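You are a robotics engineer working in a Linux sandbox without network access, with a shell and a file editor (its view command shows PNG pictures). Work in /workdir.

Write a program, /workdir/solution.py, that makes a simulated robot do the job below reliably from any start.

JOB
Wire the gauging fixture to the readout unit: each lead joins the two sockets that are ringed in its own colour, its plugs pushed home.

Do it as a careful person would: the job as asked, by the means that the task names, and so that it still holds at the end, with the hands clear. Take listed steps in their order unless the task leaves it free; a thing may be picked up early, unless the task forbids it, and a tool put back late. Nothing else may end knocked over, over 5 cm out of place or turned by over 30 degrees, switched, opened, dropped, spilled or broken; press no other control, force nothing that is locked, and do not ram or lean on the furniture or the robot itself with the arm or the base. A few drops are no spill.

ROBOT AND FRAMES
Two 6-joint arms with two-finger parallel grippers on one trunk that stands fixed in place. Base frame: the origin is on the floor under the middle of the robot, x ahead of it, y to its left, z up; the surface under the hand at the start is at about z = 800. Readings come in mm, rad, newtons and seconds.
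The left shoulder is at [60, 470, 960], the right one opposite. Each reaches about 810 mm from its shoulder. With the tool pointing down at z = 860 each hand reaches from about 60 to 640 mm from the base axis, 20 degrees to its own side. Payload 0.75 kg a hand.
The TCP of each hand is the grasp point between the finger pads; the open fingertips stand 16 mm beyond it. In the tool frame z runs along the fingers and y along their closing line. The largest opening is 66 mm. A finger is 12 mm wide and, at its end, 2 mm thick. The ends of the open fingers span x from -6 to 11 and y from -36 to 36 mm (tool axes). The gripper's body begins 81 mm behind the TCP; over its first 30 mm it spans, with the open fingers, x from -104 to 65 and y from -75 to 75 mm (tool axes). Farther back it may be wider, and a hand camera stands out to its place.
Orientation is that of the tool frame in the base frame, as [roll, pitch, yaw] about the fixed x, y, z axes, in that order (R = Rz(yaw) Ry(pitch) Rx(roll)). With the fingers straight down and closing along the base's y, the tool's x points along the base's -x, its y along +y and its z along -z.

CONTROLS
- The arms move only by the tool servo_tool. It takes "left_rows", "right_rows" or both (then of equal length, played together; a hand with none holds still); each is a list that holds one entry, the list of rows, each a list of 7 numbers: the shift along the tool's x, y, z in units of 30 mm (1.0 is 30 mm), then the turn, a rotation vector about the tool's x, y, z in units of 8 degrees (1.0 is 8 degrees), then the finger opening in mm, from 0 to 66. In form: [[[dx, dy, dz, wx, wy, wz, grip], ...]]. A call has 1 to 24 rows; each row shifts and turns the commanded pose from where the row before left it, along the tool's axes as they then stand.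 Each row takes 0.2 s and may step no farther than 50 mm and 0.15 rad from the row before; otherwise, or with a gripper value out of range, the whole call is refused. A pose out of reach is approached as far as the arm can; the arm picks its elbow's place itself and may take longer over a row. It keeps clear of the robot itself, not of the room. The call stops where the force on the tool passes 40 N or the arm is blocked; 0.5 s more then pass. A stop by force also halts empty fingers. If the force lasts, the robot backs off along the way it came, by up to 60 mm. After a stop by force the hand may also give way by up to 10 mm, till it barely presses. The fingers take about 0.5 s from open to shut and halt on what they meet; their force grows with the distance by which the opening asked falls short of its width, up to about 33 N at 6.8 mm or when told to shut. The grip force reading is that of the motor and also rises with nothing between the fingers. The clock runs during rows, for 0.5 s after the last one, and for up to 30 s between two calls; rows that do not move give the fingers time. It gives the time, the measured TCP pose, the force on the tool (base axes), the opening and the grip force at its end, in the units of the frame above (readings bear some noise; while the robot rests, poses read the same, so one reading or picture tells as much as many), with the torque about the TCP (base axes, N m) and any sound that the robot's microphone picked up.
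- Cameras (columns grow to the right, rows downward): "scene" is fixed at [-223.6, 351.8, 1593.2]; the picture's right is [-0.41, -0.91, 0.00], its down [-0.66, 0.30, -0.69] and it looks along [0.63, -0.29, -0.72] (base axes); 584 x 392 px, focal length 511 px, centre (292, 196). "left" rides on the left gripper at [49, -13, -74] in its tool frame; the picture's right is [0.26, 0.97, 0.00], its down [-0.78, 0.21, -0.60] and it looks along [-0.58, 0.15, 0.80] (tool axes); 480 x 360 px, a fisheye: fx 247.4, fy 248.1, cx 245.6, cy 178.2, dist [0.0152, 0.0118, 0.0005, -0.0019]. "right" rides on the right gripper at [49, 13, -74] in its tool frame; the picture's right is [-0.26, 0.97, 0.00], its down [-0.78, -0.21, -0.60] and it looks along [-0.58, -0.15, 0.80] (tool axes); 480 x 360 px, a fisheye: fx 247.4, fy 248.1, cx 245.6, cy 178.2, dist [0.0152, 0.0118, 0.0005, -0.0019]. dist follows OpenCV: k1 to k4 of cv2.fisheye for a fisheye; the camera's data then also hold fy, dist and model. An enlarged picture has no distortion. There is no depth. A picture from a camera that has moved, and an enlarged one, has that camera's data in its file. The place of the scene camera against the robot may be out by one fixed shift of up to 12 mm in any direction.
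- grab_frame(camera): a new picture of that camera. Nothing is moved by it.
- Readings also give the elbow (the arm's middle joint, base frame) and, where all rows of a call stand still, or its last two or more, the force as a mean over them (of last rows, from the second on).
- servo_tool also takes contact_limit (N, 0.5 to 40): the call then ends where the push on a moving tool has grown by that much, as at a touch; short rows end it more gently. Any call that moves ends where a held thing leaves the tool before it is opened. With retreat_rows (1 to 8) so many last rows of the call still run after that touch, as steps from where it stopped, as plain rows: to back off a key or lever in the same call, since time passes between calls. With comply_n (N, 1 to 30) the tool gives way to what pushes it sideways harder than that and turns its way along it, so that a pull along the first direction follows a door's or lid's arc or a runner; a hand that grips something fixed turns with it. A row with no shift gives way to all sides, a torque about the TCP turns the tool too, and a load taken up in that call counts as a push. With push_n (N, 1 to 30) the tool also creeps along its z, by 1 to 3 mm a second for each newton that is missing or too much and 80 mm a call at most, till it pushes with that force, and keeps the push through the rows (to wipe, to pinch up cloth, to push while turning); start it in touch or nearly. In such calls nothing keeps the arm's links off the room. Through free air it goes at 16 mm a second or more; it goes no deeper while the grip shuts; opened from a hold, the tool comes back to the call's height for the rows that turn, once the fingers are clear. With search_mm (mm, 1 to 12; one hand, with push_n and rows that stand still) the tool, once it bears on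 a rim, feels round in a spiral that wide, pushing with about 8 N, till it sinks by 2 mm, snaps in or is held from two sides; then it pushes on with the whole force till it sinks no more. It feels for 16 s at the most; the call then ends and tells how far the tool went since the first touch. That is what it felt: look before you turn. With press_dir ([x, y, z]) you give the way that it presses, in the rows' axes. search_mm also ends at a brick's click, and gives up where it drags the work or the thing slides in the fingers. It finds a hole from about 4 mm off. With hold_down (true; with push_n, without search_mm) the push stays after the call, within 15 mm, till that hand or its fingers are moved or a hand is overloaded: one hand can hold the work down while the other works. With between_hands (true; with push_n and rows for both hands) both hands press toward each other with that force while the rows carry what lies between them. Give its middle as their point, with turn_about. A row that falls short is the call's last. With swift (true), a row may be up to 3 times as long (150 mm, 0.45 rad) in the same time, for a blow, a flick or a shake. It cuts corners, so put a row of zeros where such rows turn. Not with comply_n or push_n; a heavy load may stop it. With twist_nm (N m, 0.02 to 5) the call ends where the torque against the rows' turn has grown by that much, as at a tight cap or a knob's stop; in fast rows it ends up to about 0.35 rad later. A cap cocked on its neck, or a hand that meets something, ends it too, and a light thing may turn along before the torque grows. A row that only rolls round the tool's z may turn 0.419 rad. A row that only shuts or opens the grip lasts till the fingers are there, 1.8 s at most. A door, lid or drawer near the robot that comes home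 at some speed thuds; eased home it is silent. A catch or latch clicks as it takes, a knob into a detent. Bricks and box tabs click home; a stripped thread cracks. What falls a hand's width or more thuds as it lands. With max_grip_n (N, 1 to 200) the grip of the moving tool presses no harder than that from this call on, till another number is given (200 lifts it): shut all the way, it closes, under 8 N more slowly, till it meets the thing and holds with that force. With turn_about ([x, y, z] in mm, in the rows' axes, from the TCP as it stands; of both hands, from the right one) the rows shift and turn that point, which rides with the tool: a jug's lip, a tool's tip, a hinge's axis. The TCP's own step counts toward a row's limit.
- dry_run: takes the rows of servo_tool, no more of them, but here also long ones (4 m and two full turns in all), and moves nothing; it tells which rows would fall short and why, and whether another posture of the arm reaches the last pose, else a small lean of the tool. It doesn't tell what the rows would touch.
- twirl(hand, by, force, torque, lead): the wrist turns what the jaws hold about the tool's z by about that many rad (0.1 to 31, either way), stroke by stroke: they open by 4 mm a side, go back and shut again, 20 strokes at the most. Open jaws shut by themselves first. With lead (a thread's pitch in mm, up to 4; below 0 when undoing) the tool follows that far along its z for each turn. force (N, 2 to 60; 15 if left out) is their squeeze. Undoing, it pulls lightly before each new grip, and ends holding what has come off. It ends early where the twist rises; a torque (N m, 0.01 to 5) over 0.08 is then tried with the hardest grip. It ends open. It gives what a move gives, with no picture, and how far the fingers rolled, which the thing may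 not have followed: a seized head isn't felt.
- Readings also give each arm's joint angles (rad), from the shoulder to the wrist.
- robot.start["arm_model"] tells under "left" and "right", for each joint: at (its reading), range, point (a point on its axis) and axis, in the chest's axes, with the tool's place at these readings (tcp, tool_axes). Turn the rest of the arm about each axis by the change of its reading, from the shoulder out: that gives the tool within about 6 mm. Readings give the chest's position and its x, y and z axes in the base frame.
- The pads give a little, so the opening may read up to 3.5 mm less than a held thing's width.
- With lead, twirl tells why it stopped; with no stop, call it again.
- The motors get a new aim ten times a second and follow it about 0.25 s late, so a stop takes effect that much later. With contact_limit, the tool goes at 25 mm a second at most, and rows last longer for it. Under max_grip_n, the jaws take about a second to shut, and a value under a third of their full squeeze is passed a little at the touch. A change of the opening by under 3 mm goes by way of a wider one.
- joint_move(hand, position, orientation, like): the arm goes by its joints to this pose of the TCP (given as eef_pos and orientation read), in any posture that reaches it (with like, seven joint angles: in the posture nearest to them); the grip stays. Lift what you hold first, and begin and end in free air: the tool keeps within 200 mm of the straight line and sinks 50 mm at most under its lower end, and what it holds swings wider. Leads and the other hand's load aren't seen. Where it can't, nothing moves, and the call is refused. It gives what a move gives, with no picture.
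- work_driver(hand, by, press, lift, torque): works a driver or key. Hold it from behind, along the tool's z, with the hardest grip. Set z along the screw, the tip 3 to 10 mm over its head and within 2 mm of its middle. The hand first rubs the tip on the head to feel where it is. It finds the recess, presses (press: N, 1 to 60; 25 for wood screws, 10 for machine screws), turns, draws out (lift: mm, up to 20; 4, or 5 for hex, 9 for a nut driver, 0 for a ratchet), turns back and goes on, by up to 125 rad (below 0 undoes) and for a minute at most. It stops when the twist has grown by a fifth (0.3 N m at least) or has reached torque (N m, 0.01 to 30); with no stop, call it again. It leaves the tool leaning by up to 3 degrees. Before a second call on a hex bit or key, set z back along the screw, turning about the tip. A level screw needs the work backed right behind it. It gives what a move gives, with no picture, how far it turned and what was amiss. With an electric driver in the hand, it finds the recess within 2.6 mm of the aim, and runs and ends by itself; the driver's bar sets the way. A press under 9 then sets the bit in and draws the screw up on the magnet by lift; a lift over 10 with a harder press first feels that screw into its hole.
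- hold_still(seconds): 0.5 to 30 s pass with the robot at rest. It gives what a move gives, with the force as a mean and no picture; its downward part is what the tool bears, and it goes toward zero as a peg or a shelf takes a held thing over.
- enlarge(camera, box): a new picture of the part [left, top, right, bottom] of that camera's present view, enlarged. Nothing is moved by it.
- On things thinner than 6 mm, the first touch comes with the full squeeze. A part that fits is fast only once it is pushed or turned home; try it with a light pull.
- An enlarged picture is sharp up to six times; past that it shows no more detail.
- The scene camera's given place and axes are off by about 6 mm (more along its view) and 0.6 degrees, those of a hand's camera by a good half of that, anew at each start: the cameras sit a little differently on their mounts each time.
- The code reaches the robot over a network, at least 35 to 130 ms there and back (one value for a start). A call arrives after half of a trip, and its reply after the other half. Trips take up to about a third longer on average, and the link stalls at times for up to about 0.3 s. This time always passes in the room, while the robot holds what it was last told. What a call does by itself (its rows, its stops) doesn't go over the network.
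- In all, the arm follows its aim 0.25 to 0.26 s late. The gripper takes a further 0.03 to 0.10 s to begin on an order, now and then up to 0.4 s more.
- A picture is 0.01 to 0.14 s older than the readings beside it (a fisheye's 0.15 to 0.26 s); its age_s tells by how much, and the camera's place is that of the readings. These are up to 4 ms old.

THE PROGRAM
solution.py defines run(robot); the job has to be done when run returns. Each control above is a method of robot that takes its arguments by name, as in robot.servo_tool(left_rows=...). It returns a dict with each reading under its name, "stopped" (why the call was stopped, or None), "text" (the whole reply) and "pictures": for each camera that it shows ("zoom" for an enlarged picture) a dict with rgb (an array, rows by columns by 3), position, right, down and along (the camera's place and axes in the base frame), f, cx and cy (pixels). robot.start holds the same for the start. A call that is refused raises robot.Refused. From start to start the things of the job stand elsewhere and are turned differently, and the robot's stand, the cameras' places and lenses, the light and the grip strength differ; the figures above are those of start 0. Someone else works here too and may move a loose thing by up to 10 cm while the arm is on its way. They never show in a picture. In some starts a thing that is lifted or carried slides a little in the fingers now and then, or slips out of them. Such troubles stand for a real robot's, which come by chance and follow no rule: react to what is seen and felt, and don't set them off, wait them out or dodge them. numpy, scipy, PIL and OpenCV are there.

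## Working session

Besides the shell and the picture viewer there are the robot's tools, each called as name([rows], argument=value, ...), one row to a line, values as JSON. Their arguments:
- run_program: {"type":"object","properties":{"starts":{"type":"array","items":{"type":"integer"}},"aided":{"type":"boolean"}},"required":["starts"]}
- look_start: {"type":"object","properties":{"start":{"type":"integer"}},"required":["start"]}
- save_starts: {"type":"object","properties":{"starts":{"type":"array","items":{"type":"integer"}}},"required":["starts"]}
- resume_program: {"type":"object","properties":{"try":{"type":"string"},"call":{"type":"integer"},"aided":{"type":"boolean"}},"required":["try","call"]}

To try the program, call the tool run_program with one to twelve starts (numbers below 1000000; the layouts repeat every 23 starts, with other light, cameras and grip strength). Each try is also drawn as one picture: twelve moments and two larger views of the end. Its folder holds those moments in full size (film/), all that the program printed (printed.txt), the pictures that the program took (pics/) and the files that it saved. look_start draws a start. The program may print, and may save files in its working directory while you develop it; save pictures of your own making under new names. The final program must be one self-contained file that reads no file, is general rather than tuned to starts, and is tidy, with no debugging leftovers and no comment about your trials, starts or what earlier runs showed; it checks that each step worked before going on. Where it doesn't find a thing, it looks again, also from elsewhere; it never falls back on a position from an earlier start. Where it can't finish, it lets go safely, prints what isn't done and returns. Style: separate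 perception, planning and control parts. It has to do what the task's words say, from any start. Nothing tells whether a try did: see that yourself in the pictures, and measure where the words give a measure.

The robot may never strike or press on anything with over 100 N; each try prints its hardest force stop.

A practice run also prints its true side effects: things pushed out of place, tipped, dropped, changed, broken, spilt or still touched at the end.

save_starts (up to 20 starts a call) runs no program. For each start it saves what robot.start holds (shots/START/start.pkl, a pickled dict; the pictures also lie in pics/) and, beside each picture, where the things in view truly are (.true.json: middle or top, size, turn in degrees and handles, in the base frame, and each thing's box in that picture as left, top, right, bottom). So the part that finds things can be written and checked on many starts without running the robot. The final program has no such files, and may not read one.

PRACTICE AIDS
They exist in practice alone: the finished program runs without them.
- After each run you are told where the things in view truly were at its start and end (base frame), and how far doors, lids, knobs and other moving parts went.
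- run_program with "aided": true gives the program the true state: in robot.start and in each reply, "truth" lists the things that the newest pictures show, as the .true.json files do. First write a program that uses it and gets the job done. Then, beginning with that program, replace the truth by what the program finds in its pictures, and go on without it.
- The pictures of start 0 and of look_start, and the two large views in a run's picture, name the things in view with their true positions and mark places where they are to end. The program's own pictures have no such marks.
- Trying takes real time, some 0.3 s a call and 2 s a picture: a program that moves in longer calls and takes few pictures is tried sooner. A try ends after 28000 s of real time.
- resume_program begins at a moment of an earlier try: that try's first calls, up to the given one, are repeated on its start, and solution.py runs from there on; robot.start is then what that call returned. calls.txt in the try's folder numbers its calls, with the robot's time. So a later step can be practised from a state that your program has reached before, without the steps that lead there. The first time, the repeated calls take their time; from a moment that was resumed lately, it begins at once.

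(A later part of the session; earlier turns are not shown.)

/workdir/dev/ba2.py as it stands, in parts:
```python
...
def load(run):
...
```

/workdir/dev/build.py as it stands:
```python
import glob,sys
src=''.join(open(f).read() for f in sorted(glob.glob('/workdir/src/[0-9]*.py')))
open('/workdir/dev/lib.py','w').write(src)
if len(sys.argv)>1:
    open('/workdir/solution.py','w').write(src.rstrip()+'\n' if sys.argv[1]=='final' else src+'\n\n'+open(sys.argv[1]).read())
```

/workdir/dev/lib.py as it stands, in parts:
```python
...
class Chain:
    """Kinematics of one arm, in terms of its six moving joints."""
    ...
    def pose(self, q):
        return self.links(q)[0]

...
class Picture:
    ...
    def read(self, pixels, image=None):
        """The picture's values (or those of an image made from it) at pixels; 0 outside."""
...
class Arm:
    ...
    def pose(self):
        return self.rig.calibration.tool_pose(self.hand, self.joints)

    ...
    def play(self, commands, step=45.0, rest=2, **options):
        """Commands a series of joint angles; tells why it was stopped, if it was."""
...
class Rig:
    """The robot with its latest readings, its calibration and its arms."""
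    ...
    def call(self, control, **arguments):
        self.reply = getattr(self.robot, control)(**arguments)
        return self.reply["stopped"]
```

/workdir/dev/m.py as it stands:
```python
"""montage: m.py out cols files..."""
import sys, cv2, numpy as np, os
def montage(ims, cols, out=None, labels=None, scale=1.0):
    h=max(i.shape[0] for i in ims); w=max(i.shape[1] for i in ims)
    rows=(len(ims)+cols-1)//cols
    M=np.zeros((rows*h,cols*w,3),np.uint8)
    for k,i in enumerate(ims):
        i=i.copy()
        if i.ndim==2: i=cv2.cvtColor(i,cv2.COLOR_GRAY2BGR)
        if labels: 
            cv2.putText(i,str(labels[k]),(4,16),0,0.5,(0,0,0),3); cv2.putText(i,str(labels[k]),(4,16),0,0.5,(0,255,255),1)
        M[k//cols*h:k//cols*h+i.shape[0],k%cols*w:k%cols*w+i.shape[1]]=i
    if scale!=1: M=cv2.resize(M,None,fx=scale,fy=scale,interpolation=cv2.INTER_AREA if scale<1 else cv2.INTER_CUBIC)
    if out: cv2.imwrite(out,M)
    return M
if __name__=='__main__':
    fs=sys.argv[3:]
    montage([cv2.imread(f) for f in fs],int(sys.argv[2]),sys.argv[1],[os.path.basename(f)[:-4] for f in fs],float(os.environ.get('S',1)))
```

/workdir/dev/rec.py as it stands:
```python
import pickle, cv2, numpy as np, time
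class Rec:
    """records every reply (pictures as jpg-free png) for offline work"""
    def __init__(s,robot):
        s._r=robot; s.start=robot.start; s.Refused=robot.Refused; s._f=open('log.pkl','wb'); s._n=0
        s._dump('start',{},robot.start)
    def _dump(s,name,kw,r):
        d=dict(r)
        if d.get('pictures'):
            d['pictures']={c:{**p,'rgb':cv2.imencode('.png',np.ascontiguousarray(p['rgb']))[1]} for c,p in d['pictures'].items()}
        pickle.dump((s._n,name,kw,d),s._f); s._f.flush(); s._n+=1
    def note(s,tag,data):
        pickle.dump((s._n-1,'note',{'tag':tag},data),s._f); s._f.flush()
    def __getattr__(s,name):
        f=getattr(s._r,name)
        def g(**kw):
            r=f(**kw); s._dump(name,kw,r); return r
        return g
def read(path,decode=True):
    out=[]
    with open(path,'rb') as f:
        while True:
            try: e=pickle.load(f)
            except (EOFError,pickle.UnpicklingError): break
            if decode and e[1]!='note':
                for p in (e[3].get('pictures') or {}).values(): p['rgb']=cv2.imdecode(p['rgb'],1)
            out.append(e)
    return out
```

```bash
cd /workdir; cat runs/008_start0/my.txt | cut -c1-260; ls runs/008_start0/pics/*.png | wc -l; python dev/m.py view/a.png 5 runs/008_start0/pics/0[0-9][0-9]_zoom.png; python -c "
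import cv2;i=cv2.imread('view/a.png');cv2.imwrite('view/a.png',cv2.resize(i,None,fx=.7,fy=.7,interpolation=cv2.INTER_AREA))"
```

```text
{'stopped': None, 'text': 'every row is in reach', 'every row is in reach': '', 'truth': [{'name': 'green lead', 'centre': [251.0, 151.0, 802.0], 'corners': [[248.0, -77.0, 806.0], [247.0, 379.0, 806.0], [247.0, 379.0, 806.0], [248.0, -77.0, 806.0]], 'top_z': 
travel left [-0.33, -0.24, 1.76, -0.01, 1.67, -0.33] None miss 2.84
travel right [1.1, 0.61, 1.18, -0.2, 1.84, -0.47] None miss 2.1
hover pos [ 290.7 -112.4  850.2] [-1.3 -0.4 -1.2] F [0.5 0.9 2.4] lag [ -4.7  -3.9 -11.7   1.7   9.2   5.9] w 24.2 0.1 None 8.4
[Plug(colour='red', face=array([ 296.8, -139.7,  807.1]), axis=array([-0., -1., -0.]), score=1.0)]
low pos [ 296.2 -114.3  823.2] [-0.7 -0.6 -1.2] F [-4.3 -7.6  1.4] lag [ -7.6  -9.5 -18.2  -3.3   2.8   1.7] w 24.2 0.0 None 10.0
at pos [ 298.  -112.6  817.6] [1.2 1.1 1.2] F [-1.1 -1.6  2.3] lag [-7.1 -9.6 -5.7  3.4  0.9  0.8] w 24.2 0.0 None 11.2
at pos [ 296.7 -111.4  816.4] [-0.1  2.4  0. ] F [-0.4 -1.   1.4] lag [ 2.5 -9.9 -8.   1.1  5.5  0.3] w 24.2 0.0 None 12.4
at pos [ 299.3 -113.2  816.8] [2.4 0.5 0.4] F [ 1.9  4.1 -1.8] lag [ -2.8 -30.5  -3.4  -3.2   3.8   6.4] w 24.2 0.0 None 13.6
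Plug(colour='red', face=array([ 296.8, -139.8,  807. ]), axis=array([-0., -1., -0.]), score=1.0)
expected Plug(colour='red', face=array([18.2,  2.4, 21.7]), axis=array([0.9, 0. , 0.5]), score=1.0)
shut pos [ 299.  -114.   817.4] [ 2.1 -0.3  1. ] F [ 0.8  1.2 -0.4] lag [ -2.3 -29.2  -4.8  -3.7   0.5   3.2] w 11.7 32.8 None 15.6
lift pos [ 299.3 -104.4  865.2]  F [-0.1 -0.  -3.9] lag [  3.5 -36.4 -16.3   0.7   3.1  -9.1] w 11.7 33.7 None 17.3
held Plug(colour='red', face=array([17.6,  0.6, 21.9]), axis=array([ 0.8, -0. ,  0.5]), score=0.8292682926829268) 32.32939851461406
pre pos [335.5 -36.3 838.5] [ 0.5 -0.  -1.1] F [0.2 0.7 2.3] lag [ -3.  -11.8  -3.7  -0.7   0.5  -0.7] w 11.7 33.3 None 23.2
ring (array([-0. , -0.6,  0.6]), np.float64(0.1846811096888886))
held Plug(colour='red', face=array([17.6,  1. , 21.5]), axis=array([ 0.8, -0. ,  0.6]), score=0.8536585365853658) 33.82849387429023
near pos [357.9 -36.2 839.4] [-0.1  0.1  0.8] F [-3.6 -7.1  1.3] lag [ -4.4 -12.4 -12.8  -1.   -6.   -8.9] w 11.7 32.9 None 25.0
near pos [358.8 -37.2 838.8] [ 0.8 -0.9  0.3] F [ 0.5  3.5 -2.7] lag [ -1.3 -32.1   0.9  -9.6  -6.1   4. ] w 11.7 33.0 None 26.2
near pos [358.1 -37.5 837.4] [ 0.  -1.2 -1.2] F [ 2.8  5.3 -2.7] lag [  6.  -29.7  -9.5  -3.6   6.4   4.9] w 11.7 32.8 None 27.4
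in 0.25 pos [360.  -37.3 837.3] [-10.   -0.9  -1.3] F [-0.9 -0.9  2.3] lag [-3.1 -9.6 -6.9 -3.9  0.8 -0.8] w 11.7 32.9 None 28.9
in 0.50 pos [360.1 -37.4 837.2] [-9.9 -1.  -1.4] F [-5.  -6.5  4.3] lag [ -8.   -6.  -14.8  -3.    1.4  -0.8] w 11.7 33.3 None 30.3
in 0.75 pos [361.6 -37.3 837.4] [-8.4 -0.9 -1.1] F [-6.2 -9.1  3.6] lag [-12.4  -7.6 -12.4  -2.6  -9.1  -5.9] w 11.7 33.0 None 31.7
in 1.00 pos [362.2 -37.2 837.4] [-7.8 -0.8 -1.2] F [ -8.3 -10.3   5.3] lag [-16.7  -5.8 -16.9  -2.5 -10.9  -9.1] w 11.7 33.0 None 33.1
push 3 pos [364.3 -37.3 837.1] [-5.7 -1.  -1.5] F [-11.9  -6.6   3.7] lag [-45.3  -9.3 -18.3 -28.5  -9.1  -0.7] w 11.7 33.2 None 34.6

push 6 pos [368.6 -37.6 836.7] [-1.5 -1.3 -1.9] F [-16.5  -6.3   2. ] lag [-72.6 -15.7 -18.3 -43.2  -7.1  -0.4] w 11.7 33.3 None 36.0

push 9 pos [368.8 -37.5 836.5] [-1.2 -1.1 -2.1] F [-24.7  -4.3   2.3] lag [-103.8  -17.7  -20.7  -74.7   -7.3   -0.7] w 11.7 33.2 None 37.4

push 12 pos [369.3 -38.2 837.6] [-0.7 -1.9 -1. ] F [-30.3  -3.6   2.5] lag [  1.1 -21.1  -4.3  -6.6   0.2   4.5] w 11.7 32.7 stopped in row 4 (right hand): the arm was blocked; the commanded pose is now the measured one 38.8

relax pos [369.2 -38.2 837.7] [-0.8 -1.9 -0.9] F [-1.1 -1.4  1.3] lag [  0.8 -21.9  -2.   -9.   -3.2   5. ] w 11.7 33.2 None 40.0
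open pos [369.1 -38.  837.6] [-0.9 -1.7 -1. ] F [-1.2 -2.7  0.7] lag [  1.4 -21.6  -1.8 -11.7  -1.6   6.7] w 23.5 0.0 None 41.6
[{'name': 'red plug', 'centre': [289.0, 367.0, 807.0], 'size': [13.0, 13.0, 46.0], 'yaw': 0.0, 'tilt': 90, 'foot_top_z': [798.0, 815.0]}, {'name': 'red plug', 'centre': [377.0, -35.0, 829.0], 'size': [13.0, 13.0, 46.0], 'yaw': -113.0, 'tilt': 93, 'foot_top_z':
travel right [-0.33, -0.25, 1.77, 0.03, 1.63, -6.6] None miss 385.2
travel left [0.75, 0.0, 2.09, -0.38, 1.48, -0.7] None miss 7.01
hover pos [292.6 351.5 851.9] [ 0.6 -0.4  0.5] F [ 0.8 -0.1  2.4] lag [  4.8 -18.6   5.6  -5.2   6.3   0. ] w 23.8 0.1 None 54.0
[Plug(colour='red', face=array([296.9, 378.4, 807.1]), axis=array([ 0.,  1., -0.]), score=1.0)]
low pos [298.3 355.3 824. ] [ 1.7  3.  -0.3] F [ 0.5 -0.8  2.7] lag [ -0.7 -18.5   4.1  -3.    9.7   1.3] w 23.8 0.2 None 55.6
at pos [296.4 353.9 816.2] [-0.3  1.6 -0.2] F [0.4 0.4 2.6] lag [  7.7 -22.1   5.5  -2.4   2.9   0.1] w 23.8 0.1 None 56.8
at pos [295.1 351.6 814.5] [-1.5 -0.7 -1.9] F [-0.1  0.5  3.1] lag [  5.3 -23.2   4.5   2.2   4.6  -5.7] w 23.8 0.5 None 58.0
at pos [295.7 352.6 814.7] [-0.9  0.3 -1.6] F [ 0.8 -1.8  1.3] lag [ -3.  -24.2   4.7  -1.8   8.   -2.4] w 23.8 0.0 None 59.1
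Plug(colour='red', face=array([297.2, 378.2, 807. ]), axis=array([ 0.,  1., -0.]), score=0.926829268292683)
expected Plug(colour='red', face=array([18.2,  1.3, 19.6]), axis=array([ 0.9, -0. ,  0.5]), score=0.926829268292683)
shut pos [295.6 352.8 814.6] [-1.   0.5 -1.7] F [ 0.4 -1.1  1.6] lag [ -2.8 -24.    3.9  -1.5   8.7  -2.6] w 11.4 33.3 None 61.1
lift pos [296.7 340.3 860.4]  F [ 0.5  0.6 -3.9] lag [  3.5 -42.6  -6.1  -1.1   4.7 -12.3] w 11.4 32.6 None 62.9
held Plug(colour='red', face=array([16.9,  1. , 19. ]), axis=array([0.8, 0. , 0.6]), score=0.6829268292682927) 33.64541073505682
travel left [-0.0, 0.05, 2.22, 1.31, 0.94, -2.03] None miss 6.16
pre pos [432.7 318.2 928. ] [ 0.7 -0.1 -0. ] F [ 0.9 -1.   2.9] lag [-10.3 -16.2  -3.5  -4.1  14.4   4. ] w 11.4 32.7 None 70.6
ring (array([-0.2,  1.3,  0. ]), np.float64(0.25098000915137464))
held Plug(colour='red', face=array([16.6,  0.7, 20.1]), axis=array([0.9, 0.1, 0.5]), score=0.6764705882352942) 30.662852237742207
near pos [431.9 322.  905.8] [-0.1  1.1  0.9] F [ 0.6 -0.8  2.7] lag [ -8.1 -11.2  -3.7   2.4  16.5   3.4] w 11.4 33.0 None 72.3
near pos [430.4 320.  904. ] [-1.6 -0.9 -0.9] F [-0.9  0.8  2.2] lag [  4.1 -15.4  -4.8   3.6   7.8   2.2] w 11.4 32.5 None 73.5
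near pos [431.9 319.9 906.9] [-0.  -0.9  2. ] F [ 0.3  0.9 -4.2] lag [  3.1 -30.3 -14.6   2.9   9.9   1.8] w 11.4 33.3 None 74.7
in 0.25 pos [432.5 320.6 903.5] [ 0.5 -0.2 10.6] F [-1.4 -0.8  2. ] lag [ -6.2 -16.8  -3.    3.7   7.8  -0.8] w 11.4 33.4 None 76.2
in 0.50 pos [432.4 320.7 900.7] [ 0.4 -0.1  7.8] F [-3.2  0.5  4.1] lag [ -6.4 -14.9  -2.5   6.5   7.3  -4.2] w 11.4 33.5 None 77.6
in 0.75 pos [432.6 320.9 898.3] [0.6 0.  5.4] F [-5.9  2.5  7.8] lag [ -4.1 -15.4   0.9  11.1  -0.3  -7.3] w 11.4 32.7 None 79.0
in 1.00 pos [432.8 320.9 897.2] [0.8 0.  4.3] F [-5.9  4.  10.3] lag [ -3.3 -10.8  -0.6   5.6  -4.7  -5. ] w 11.4 32.5 None 80.5
push 3 pos [432.1 320.5 895.2] [ 0.1 -0.3  2.3] F [-2.6  0.3 10.7] lag [ -7.5  -6.9  -0.5 -23.8  -5.1   6.1] w 11.4 33.2 None 82.0

push 6 pos [431.9 320.7 893.4] [-0.1 -0.2  0.5] F [ 0.5 -3.7 10.7] lag [ -9.2  -5.    8.7 -33.6 -10.1   6.4] w 11.4 33.1 None 83.4

push 9 pos [431.7 320.5 893.3] [-0.3 -0.3  0.4] F [ 2.3 -5.1 15.2] lag [-10.2  -0.5  21.9 -34.2 -20.7   2.1] w 11.4 32.5 None 84.8

push 12 pos [431.  320.9 892.9] [-1.  0.  0.] F [ 4.  -4.4 19.7] lag [-12.    7.8  25.4 -50.4 -24.3   2.9] w 11.7 32.8 None 86.3

push 16 pos [430.5 321.4 892.9] [-1.5  0.6 -0. ] F [ 6.6 -6.6 25. ] lag [-13.4  18.   32.4 -70.8 -31.8  -0.3] w 11.7 33.3 None 87.7

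push 20 pos [428.9 324.2 887.7] [-3.1  3.4 -5.2] F [ 8.3 -7.3 27.7] lag [-15.   23.5  40.7 -68.2 -24.7   2.3] w 11.7 33.8 None 89.2

push 25 pos [428.  326.3 884.5] [-4.   5.5 -8.4] F [ 9.8 -9.4 31.7] lag [-15.5  30.2  49.1 -88.5 -29.6  -2.9] w 11.4 33.3 None 90.6

relax pos [428.3 326.  884.2] [-3.7  5.1 -8.7] F [-3.   1.4  1.6] lag [ -3.9 -24.2  -7.4   3.2   9.9  -0.4] w 11.4 32.0 None 93.0
open pos [429.1 326.3 884.7] [-2.9  5.5 -8.2] F [-2.7 -0.2  1.1] lag [ -2.8 -24.2  -6.6   0.1   9.7   4.3] w 24.4 0.0 None 94.7
[{'name': 'red plug', 'centre': [427.0, 315.0, 882.0], 'size': [13.0, 13.0, 46.0], 'yaw': -35.0, 'tilt': 3, 'foot_top_z': [859.0, 905.0]}, {'name': 'red plug', 'centre': [377.0, -35.0, 829.0], 'size': [13.0, 13.0, 46.0], 'yaw': -109.0, 'tilt': 93, 'foot_top_z'
33
```

View /workdir/view/a.png

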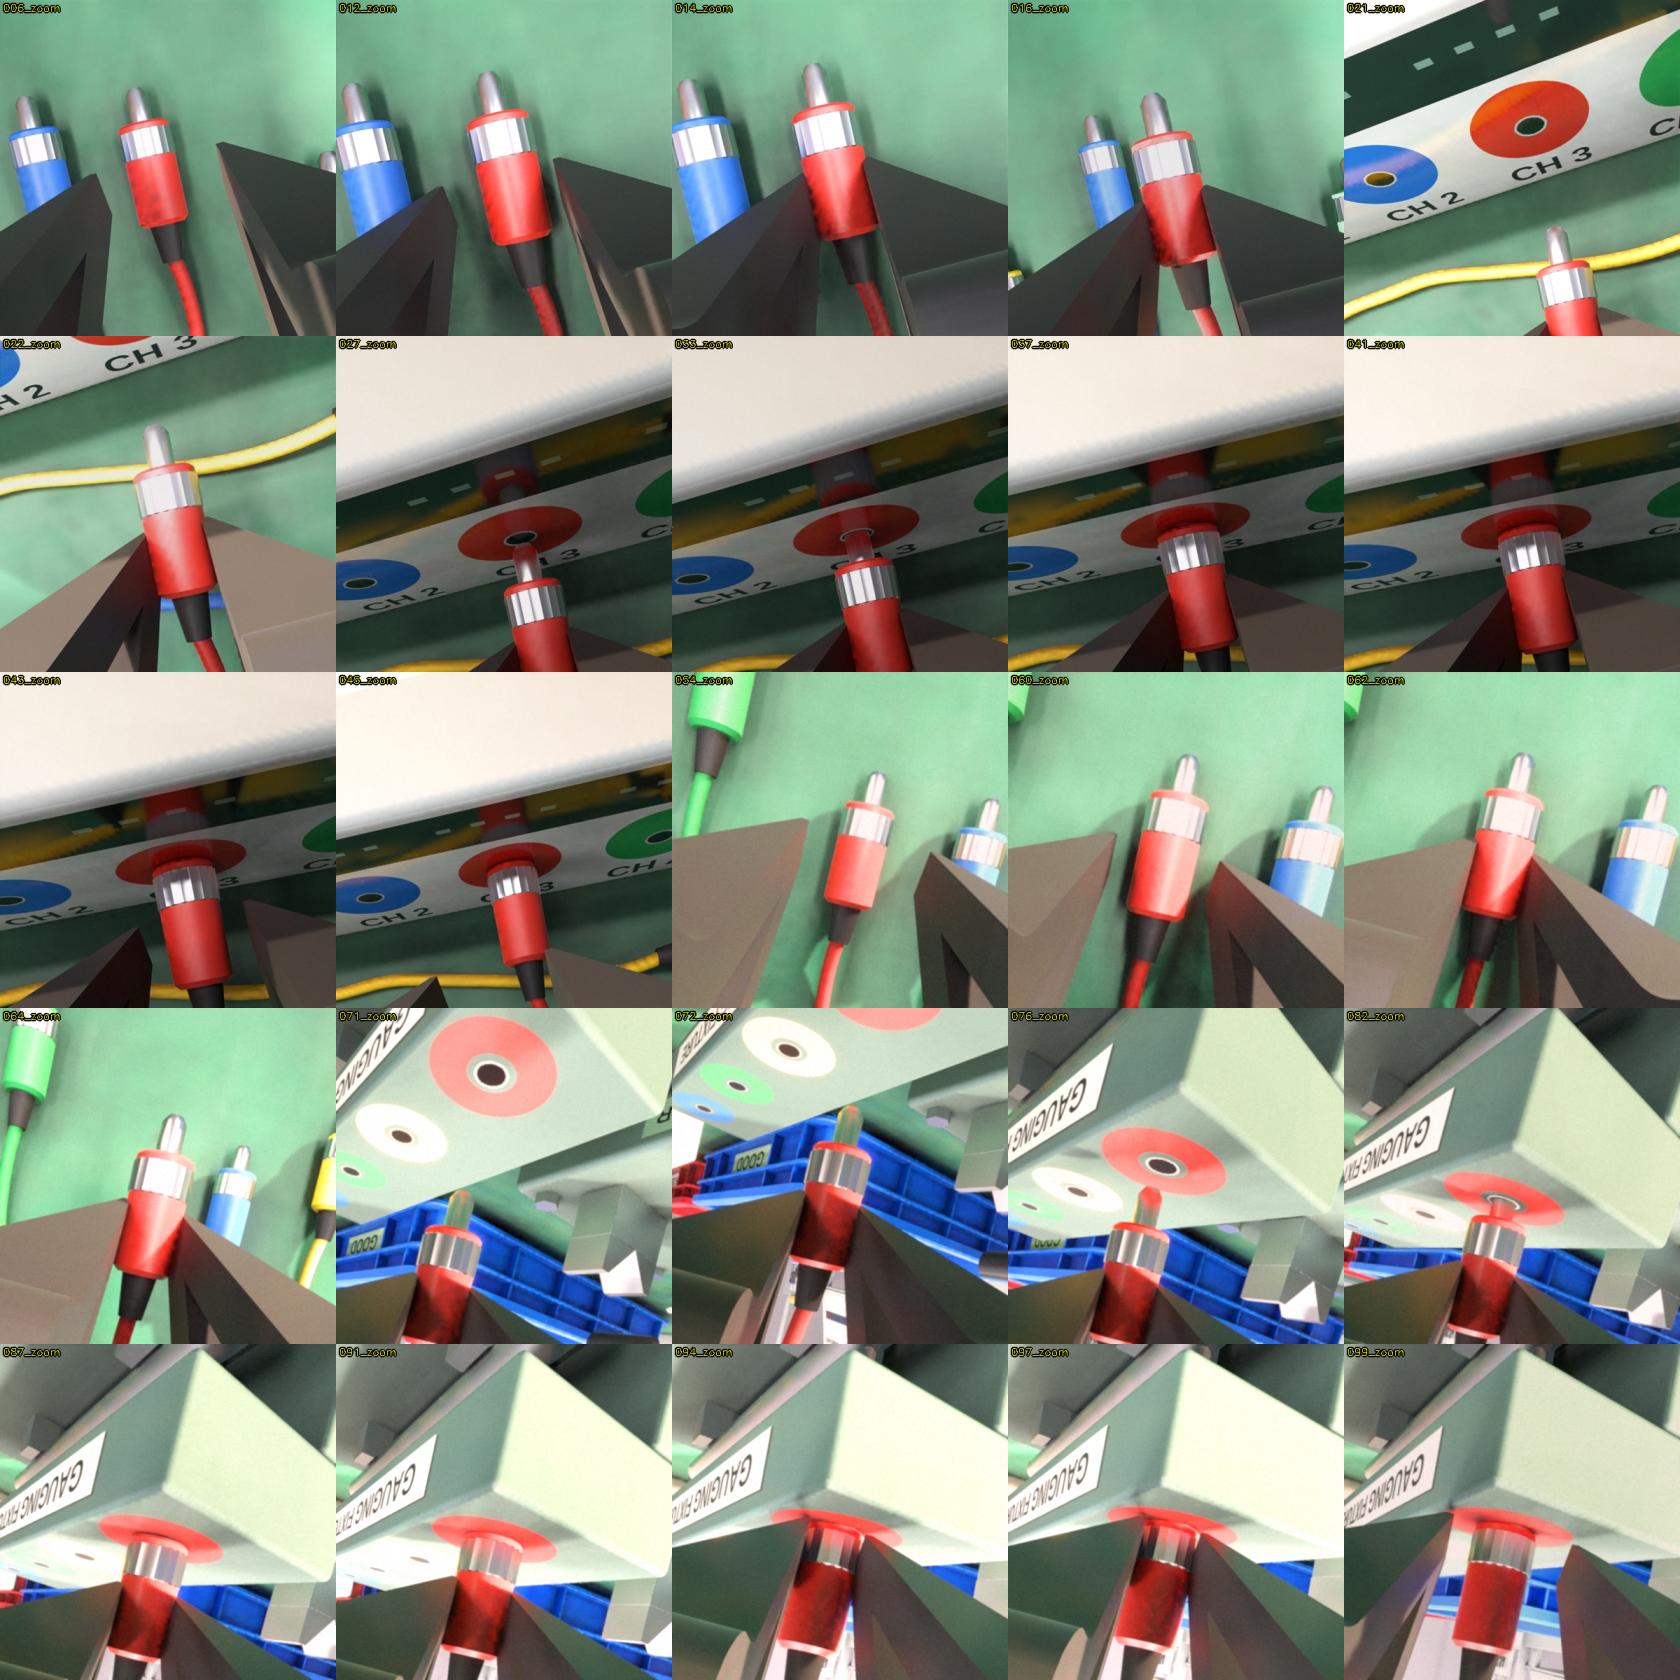

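```bash
cd /workdir; python - <<'E'
import sys; sys.path.insert(0,'/workdir/dev')
from rec import read
L=read('runs/008_start0/log.pkl',False)
seen=set()
for n,name,kw,d in L:
    ks=[k for k in d if k not in seen]; seen|=set(ks)
    if ks and n: print(n,name,{k:str(d[k])[:150] for k in ks})
    if d.get('stopped'): print(n,d['text'][:200].replace('\n','|'))
E
cat > dev/common.py <<'E'
import sys; sys.path.insert(0,'/workdir/dev')
from rec import Rec
import pickle, lib
np.set_printoptions(precision=1,suppress=True,linewidth=200)
LOG=open('my.txt','w')
def say(*a): print(*a,file=LOG,flush=True)
E
cat dev/common.py > dev/e2.py; cat >> dev/e2.py <<'E'
def run(robot):
    robot=Rec(robot); rig=Rig(robot); rng=np.random.default_rng(0); out=[]
    def anchor(A,q):
        T=A.chain.pose(q)
        rig.call('joint_move',hand=A.hand,position=T[:3,3].tolist(),orientation=Rotation.from_matrix(T[:3,:3]).as_euler('xyz').tolist(),like=np.insert(q,2,0).tolist()); A.command=q.copy()
    for hand,q0 in(('right',[1.0,0.35,1.35,-0.6,1.45,-2.0]),('left',[0.0,0.0,2.15,1.31,0.94,-2.03])):
        A=rig.arms[hand]; q0=np.array(q0)
        anchor(A,A.command); out.append((hand,'anchor',A.command.copy(),A.joints))
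        A.play([q0]); out.append((hand,'go',A.command.copy(),A.joints)); say(A.pose[:3,3])
        s=np.array([1,2,2,1.5,1,1.5])*1e-3
        for d in [1]*16+[-1]*22+[1]*22:
            A.play([A.command+d*s],rest=1); out.append((hand,'ramp',A.command.copy(),A.joints,np.array(rig.reply[hand+'_joint angles']),A.force))
        for k in range(40):
            A.play([q0+rng.normal(size=6)*s*9],rest=2); out.append((hand,'rand',A.command.copy(),A.joints))
            if k%8==0:
                rig.call('hold_still',seconds=2); out.append((hand,'hold',A.command.copy(),A.joints))
        if hand=='right': A.play([np.array([-0.33,-0.25,1.77,0,1.63,-0.3])])
    pickle.dump(out,open('fr.pkl','wb'))
E
python dev/build.py dev/e2.py; python - <<'E'
import sys; sys.path.insert(0,'/workdir/dev')
from lib import *; import pickle
s=pickle.load(open('/workdir/shots/0/start.pkl','rb'))
print(Chain(s,'right').pose(np.array([1.0,0.35,1.35,-0.6,1.45,-2.0])).round(2),Chain(s,'left').pose(np.array([0.0,0.0,2.15,1.31,0.94,-2.03])).round(2))
E
```

```text
1 dry_run {'every row is in reach': ''}
2 servo_tool {'left_mean force': '[5.21, 1.19, 2.53]', 'right_mean force': '[-0.61, -0.96, -0.74]', "left joints allow a turn about the tool's z of": '[2.618, -3.316]'}
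3 servo_tool {"right joints allow a turn about the tool's z of": '[3.491, -2.443]'}
5 enlarge {'3.04 times; it has an f, cx and cy of its own': ''}
10 enlarge {'2.79 times; it has an f, cx and cy of its own': ''}
12 enlarge {'2.85 times; it has an f, cx and cy of its own': ''}
14 enlarge {'2.80 times; it has an f, cx and cy of its own': ''}
17 grab_frame {'taken': ''}
18 enlarge {'2.44 times; it has an f, cx and cy of its own': ''}
23 enlarge {'2.56 times; it has an f, cx and cy of its own': ''}
28 enlarge {'2.61 times; it has an f, cx and cy of its own': ''}
30 servo_tool {'heard': 'snap'}
32 enlarge {'2.67 times; it has an f, cx and cy of its own': ''}
33 servo_tool {'stops so far': '1', 'stopped in row 4 (right hand)': 'the arm was blocked; the commanded pose is now the measured one'}
33 t: 38.8|left_eef_pos: [317.4, 558.7, 1082.3]|left_orientation: [3.138, -0.044, 3.138]|left_force: [0.1, -0.3, 0.3]|left_mean force: [1.42, 0.7, 0.38]|left_ft_torque: [0.0, 0.05, 0.01]|left_width: 66.0
35 enlarge {'2.72 times; it has an f, cx and cy of its own': ''}
37 enlarge {'2.73 times; it has an f, cx and cy of its own': ''}
42 servo_tool {'right hand out of reach, approached as far as the arm can': 'row 7 (row 7: joint 6 at its end (1 is at the shoulder); short by 4.0 mm and 0.017 rad)'}
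46 enlarge {'2.76 times; it has an f, cx and cy of its own': ''}
51 enlarge {'2.33 times; it has an f, cx and cy of its own': ''}
53 enlarge {'2.34 times; it has an f, cx and cy of its own': ''}
55 enlarge {'2.32 times; it has an f, cx and cy of its own': ''}
60 enlarge {'2.24 times; it has an f, cx and cy of its own': ''}
61 enlarge {'2.30 times; it has an f, cx and cy of its own': ''}
70 enlarge {'2.20 times; it has an f, cx and cy of its own': ''}
74 enlarge {'2.28 times; it has an f, cx and cy of its own': ''}
80 enlarge {'2.64 times; it has an f, cx and cy of its own': ''}
84 enlarge {'2.60 times; it has an f, cx and cy of its own': ''}
[[ 8.70000e-01 -1.30000e-01  4.80000e-01  4.02270e+02]
 [ 1.00000e-02 -9.60000e-01 -2.90000e-01 -1.44100e+02]
 [ 5.00000e-01  2.60000e-01 -8.30000e-01  1.01746e+03]
 [ 0.00000e+00  0.00000e+00  0.00000e+00  1.00000e+00]] [[-1.4000e-01  9.1000e-01  3.8000e-01  4.4666e+02]
 [ 4.8000e-01  4.0000e-01 -7.8000e-01  3.1421e+02]
 [-8.6000e-01  8.0000e-02 -5.0000e-01  9.9671e+02]
 [ 0.0000e+00  0.0000e+00  0.0000e+00  1.0000e+00]]
```

```bash
cd /workdir; python - <<'E'
import sys; sys.path.insert(0,'/workdir/dev')
from rec import read
L=read('runs/008_start0/log.pkl',False)
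for n,name,kw,d in L:
    if 'heard' in d: print(n,d['t'],d['heard'])
print(L[33][3]['text'])
E
```

```text
30 36.0 snap
72 83.4 snap
t: 38.8
left_eef_pos: [317.4, 558.7, 1082.3]
left_orientation: [3.138, -0.044, 3.138]
left_force: [0.1, -0.3, 0.3]
left_mean force: [1.42, 0.7, 0.38]
left_ft_torque: [0.0, 0.05, 0.01]
left_width: 66.0
left_grasp_force: 0.1
left_joint angles: [-0.319, -0.258, 0.0, 1.773, -0.017, 1.667, -0.325]
left_elbow: [41.9, 464.0, 1265.0]
right_eef_pos: [367.6, -44.0, 834.0]
right_orientation: [3.095, -0.614, 0.028]
right_force: [-0.3, -1.4, 1.0]
right_mean force: [-30.3, -3.62, 2.45]
right_ft_torque: [0.02, -0.07, -0.03]
right_width: 11.7
right_grasp_force: 32.7
right_joint angles: [1.152, 0.634, 0.0, 1.538, -0.77, 0.888, -1.527]
right_elbow: [151.9, -264.0, 1166.8]
right joints allow a turn about the tool's z of: [4.538, -1.396]
chest position: [-0.0, -0.1, 960.0]
chest axes: [[1.0, 0.0, 0.0001], [0.0, 1.0, 0.0], [-0.0001, 0.0, 1.0]]
stops so far: 1
stopped in row 4 (right hand): the arm was blocked; the commanded pose is now the measured one
```

run_program(starts=[0], aided=true)

```text
start 0: the program ran to its end; ended at 261 s after 217 calls; force stops 0; side effects: none; picture: runs/009_start0/film.png
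truly, at the start (base frame, mm): green lead middle [251.0, 151.0, 802.0]; green plug middle [247.0, 400.0, 806.0], turned 0.0 degrees; green plug middle [248.0, -97.0, 806.0], turned -180.0 degrees; red lead middle [295.0, 120.0, 803.0]; red plug middle [292.0, 364.0, 806.0], turned 0.0 degrees; red plug middle [292.0, -124.0, 806.0], turned 180.0 degrees; blue lead middle [325.0, 120.0, 803.0]; blue plug middle [321.0, 369.0, 806.0], turned 0.0 degrees; blue plug middle [321.0, -129.0, 806.0], turned 180.0 degrees; yellow lead middle [364.0, 147.0, 803.0]; yellow plug middle [357.0, 390.0, 806.0], turned 1.0 degrees; yellow plug middle [364.0, -97.0, 806.0], turned -179.0 degrees; dial arm middle [588.0, 316.0, 925.0], turned to -0.0 degrees (shut 0.0, open 100.0); drill bush middle [334.0, -240.0, 815.0], turned -90.0 degrees; drill bush middle [370.0, -240.0, 815.0], turned -90.0 degrees; drill bush middle [406.0, -240.0, 815.0], turned -90.0 degrees
truly, at the end (base frame, mm): green lead middle [251.0, 151.0, 802.0]; green plug middle [247.0, 400.0, 806.0], turned 0.0 degrees; green plug middle [248.0, -97.0, 806.0], turned -180.0 degrees; red lead middle [295.0, 120.0, 803.0]; red plug middle [292.0, 364.0, 806.0], turned 0.0 degrees; red plug middle [292.0, -124.0, 806.0], turned 180.0 degrees; blue lead middle [325.0, 120.0, 803.0]; blue plug middle [321.0, 369.0, 806.0], turned 0.0 degrees; blue plug middle [321.0, -129.0, 806.0], turned 180.0 degrees; yellow lead middle [364.0, 147.0, 803.0]; yellow plug middle [357.0, 390.0, 806.0], turned 1.0 degrees; yellow plug middle [364.0, -97.0, 806.0], turned -179.0 degrees; dial arm middle [588.0, 316.0, 925.0], turned to -0.0 degrees (shut 0.0, open 100.0); 8 mm GO ring gauge middle [535.0, 515.0, 805.0],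 turned -103.0 degrees; shaft blank middle [274.0, -480.0, 819.0], turned 90.0 degrees; bush plate middle [338.0, -480.0, 806.0], turned -88.0 degrees
truly, parts that move: dial arm turns from 0 (shut) to 100 (open) degrees: -0 at the start, -0 to -0 on the way, -0 at the end
```

```bash
cd /workdir; python -c "import matplotlib" 2>&1; cat > dev/plot.py <<'E'
import cv2, numpy as np
def plot(series,w=480,h=260,title=''):
    """series: list of (x,y,colour,line)"""
    im=np.full((h,w,3),255,np.uint8)
    X=np.concatenate([s[0] for s in series]);Y=np.concatenate([s[1] for s in series])
    x0,x1,y0,y1=X.min(),X.max(),Y.min(),Y.max()
    f=lambda x,y:(int(40+(x-x0)/(x1-x0+1e-9)*(w-50)),int(h-20-(y-y0)/(y1-y0+1e-9)*(h-40)))
    for v in np.linspace(y0,y1,5): cv2.line(im,f(x0,v),f(x1,v),(225,225,225)); cv2.putText(im,'%.1f'%v,(0,f(x0,v)[1]),0,.35,(0,0,0))
    for v in np.linspace(x0,x1,5): cv2.putText(im,'%.1f'%v,(f(v,y0)[0]-15,h-5),0,.35,(0,0,0))
    for x,y,c,line in series:
        P=[f(a,b) for a,b in zip(x,y)]
        for p in P: cv2.circle(im,p,2,c,-1)
        if line:
            for a,b in zip(P,P[1:]): cv2.line(im,a,b,c)
    cv2.putText(im,title,(50,14),0,.45,(0,0,0)); return im
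E
python - <<'E'
import sys; sys.path.insert(0,'/workdir/dev')
import pickle, numpy as np; from plot import plot; from m import montage
np.set_printoptions(precision=1,suppress=True,linewidth=200)
out=pickle.load(open('runs/009_start0/fr.pkl','rb')); ims=[]
for hand in('right','left'):
    R=[o for o in out if o[0]==hand]
    for o in R[:2]: print(o[1],(o[2]-o[3])*1e3)
    q0=R[1][2]
    for j in range(6):
        S=[]
        for tag,c,l in(('ramp',(255,0,0),1),('rand',(0,0,255),0),('hold',(0,160,0),0)):
            r=[o for o in R if o[1]==tag]; S.append((np.array([o[2][j]-q0[j] for o in r])*1e3,np.array([o[3][j]-q0[j] for o in r])*1e3,c,l))
        ims.append(plot(S,title='%s j%d'%(hand,j)))
    for a,b in zip(R,R[1:]):
        if b[1]=='hold': print('creep',(b[3]-a[3])*1e3)
montage(ims,3,'view/a.png')
E
```

```text
Traceback (most recent call last):
  File "<string>", line 1, in <module>
    import matplotlib
ModuleNotFoundError: No module named 'matplotlib'
anchor [ -0.6 -16.7 -11.    1.4  -0.2  -0.3]
go [ -2.1 -30.   -4.9  -9.    5.2  -7.1]
creep [-1.1 -0.2 -2.3  0.5  0.5 -2.3]
creep [ 0.2  0.9 -2.2  0.1  1.1 -0.6]
creep [ 0.4 -1.4  0.3 -0.4 -2.4  0.3]
creep [-0.1 -0.8 -2.4  0.2  0.5 -1.6]
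creep [-0.1  0.9 -4.6  0.7  2.1 -2.2]
anchor [  1.7 -16.9 -10.    1.6  -1.9   1.6]
go [ -1.2 -16.9  -1.5  10.8  -1.9 -11.7]
creep [-1.2 -0.2 -1.5  0.8  1.9 -1.1]
creep [ 0.4 -1.1  3.   2.4 -3.1 -0.6]
creep [ 0.1 -0.6  1.6  2.2  1.6 -1.3]
creep [-0.6 -0.5 -1.3 -1.1  0.8  0.7]
creep [ 0.1  0.4 -1.6 -1.2  0.9  0.7]
```

View /workdir/view/a.png

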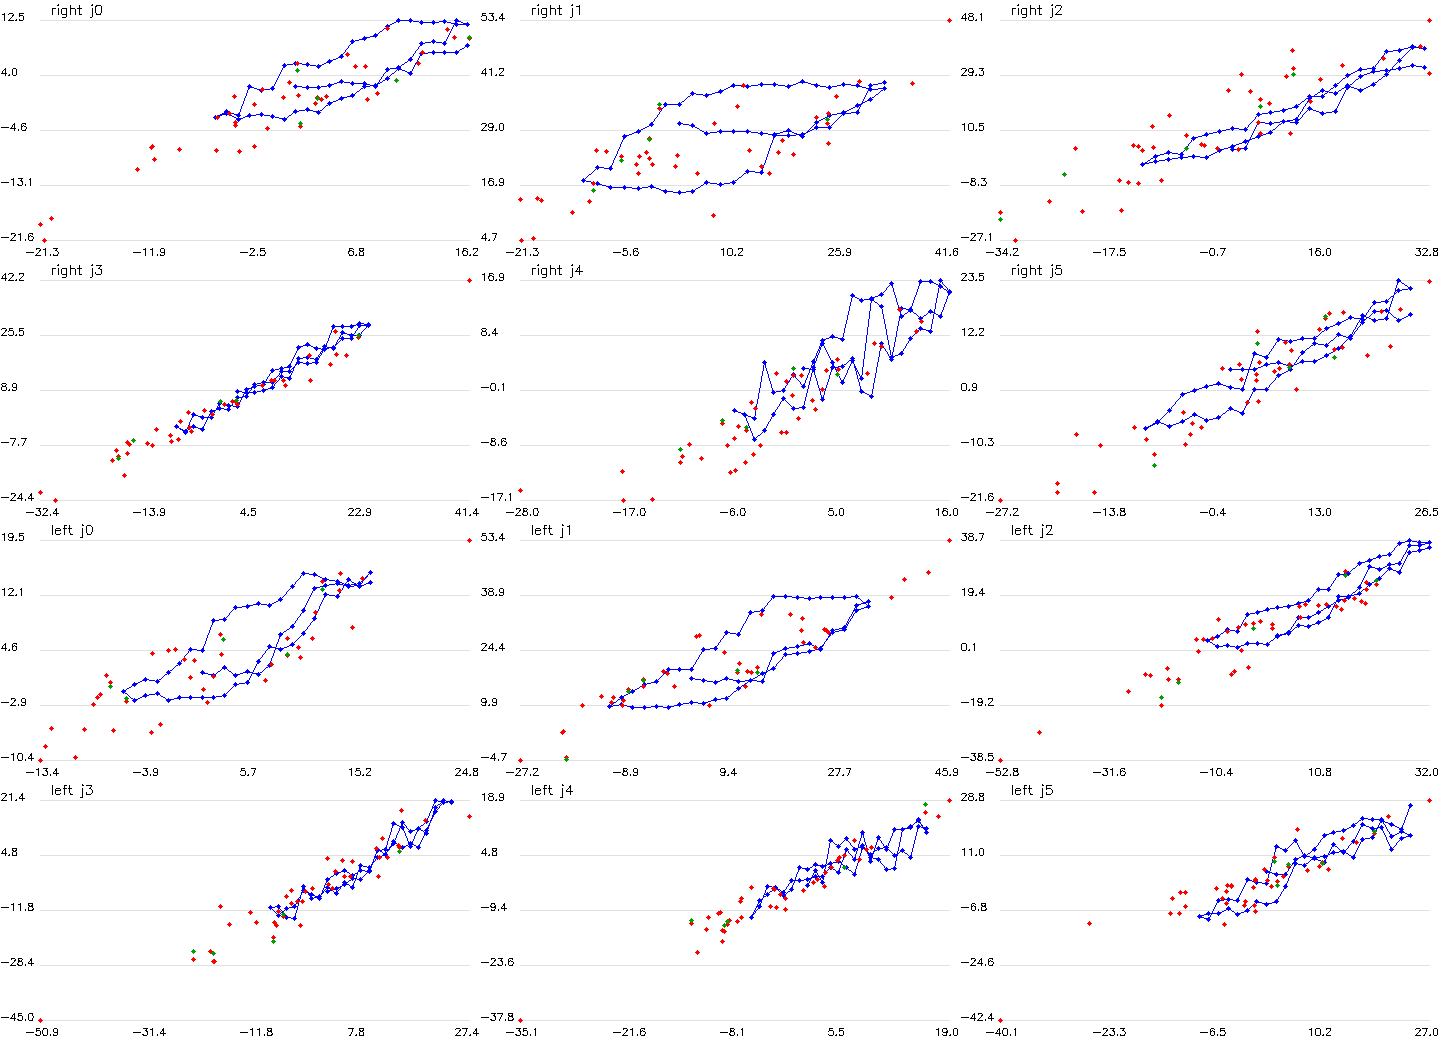

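```bash
cd /workdir; python - <<'E'
import sys; sys.path.insert(0,'/workdir/dev')
from lib import *; from rec import read
import pickle; from plot import plot; from m import montage
np.set_printoptions(precision=2,suppress=True,linewidth=200)
out=pickle.load(open('runs/009_start0/fr.pkl','rb')); ims=[]
L=read('runs/009_start0/log.pkl',False)
for hand in('right','left'):
    R=[o for o in out if o[0]==hand]; q0=R[1][2]; r=[o for o in R if o[1]=='ramp']
    D=np.array([o[4][Chain.JOINTS]-o[3] for o in r])*1e3; print(D.mean(0),D.std(0))
    for j in range(6):
        ims.append(plot([(np.array([o[2][j]-q0[j] for o in r])*1e3,np.array([o[4][Chain.JOINTS][j]-q0[j] for o in r])*1e3,(255,0,0),1)],title='%s j%d read'%(hand,j)))
montage(ims,3,'view/a.png')
# idle arm readings while the other moves
X=np.array([np.r_[d['left_eef_pos'],np.array(d['left_orientation'])*1e3,np.array(d['left_joint angles'])*1e3] for n,name,kw,d in L[2:100] if 'left_eef_pos' in d]); print(X.std(0)); print(X[20:28])
E
```

```text
[-0.04  0.26 -0.79  0.24  0.55 -0.44] [0.5  0.72 1.07 0.66 1.11 0.97]
[-0.34  0.24 -0.93 -0.19  0.34  0.1 ] [0.72 0.86 0.84 1.13 1.14 1.18]
[0.07 0.16 0.   0.   0.95 0.   1.04 0.   0.   0.   0.   0.   0.49]
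[[ 350.1  229.1 1037.3 3130.   -16.  3138.   693.    75.     0.  1555.     2.  1532.   689. ]
 [ 350.1  229.2 1037.3 3130.   -16.  3138.   693.    75.     0.  1555.     2.  1532.   689. ]
 [ 350.1  229.2 1037.3 3130.   -16.  3138.   693.    75.     0.  1555.     2.  1532.   689. ]
 [ 350.1  229.2 1037.3 3130.   -16.  3138.   693.    75.     0.  1555.     2.  1532.   689. ]
 [ 350.1  229.2 1037.3 3130.   -16.  3138.   693.    75.     0.  1555.     2.  1532.   689. ]
 [ 350.1  229.2 1037.3 3130.   -16.  3138.   693.    75.     0.  1555.     2.  1532.   689. ]
 [ 350.1  229.2 1037.3 3130.   -16.  3138.   693.    75.     0.  1555.     2.  1532.   689. ]
 [ 350.1  229.2 1037.3 3130.   -16.  3138.   693.    75.     0.  1555.     2.  1532.   689. ]]
```

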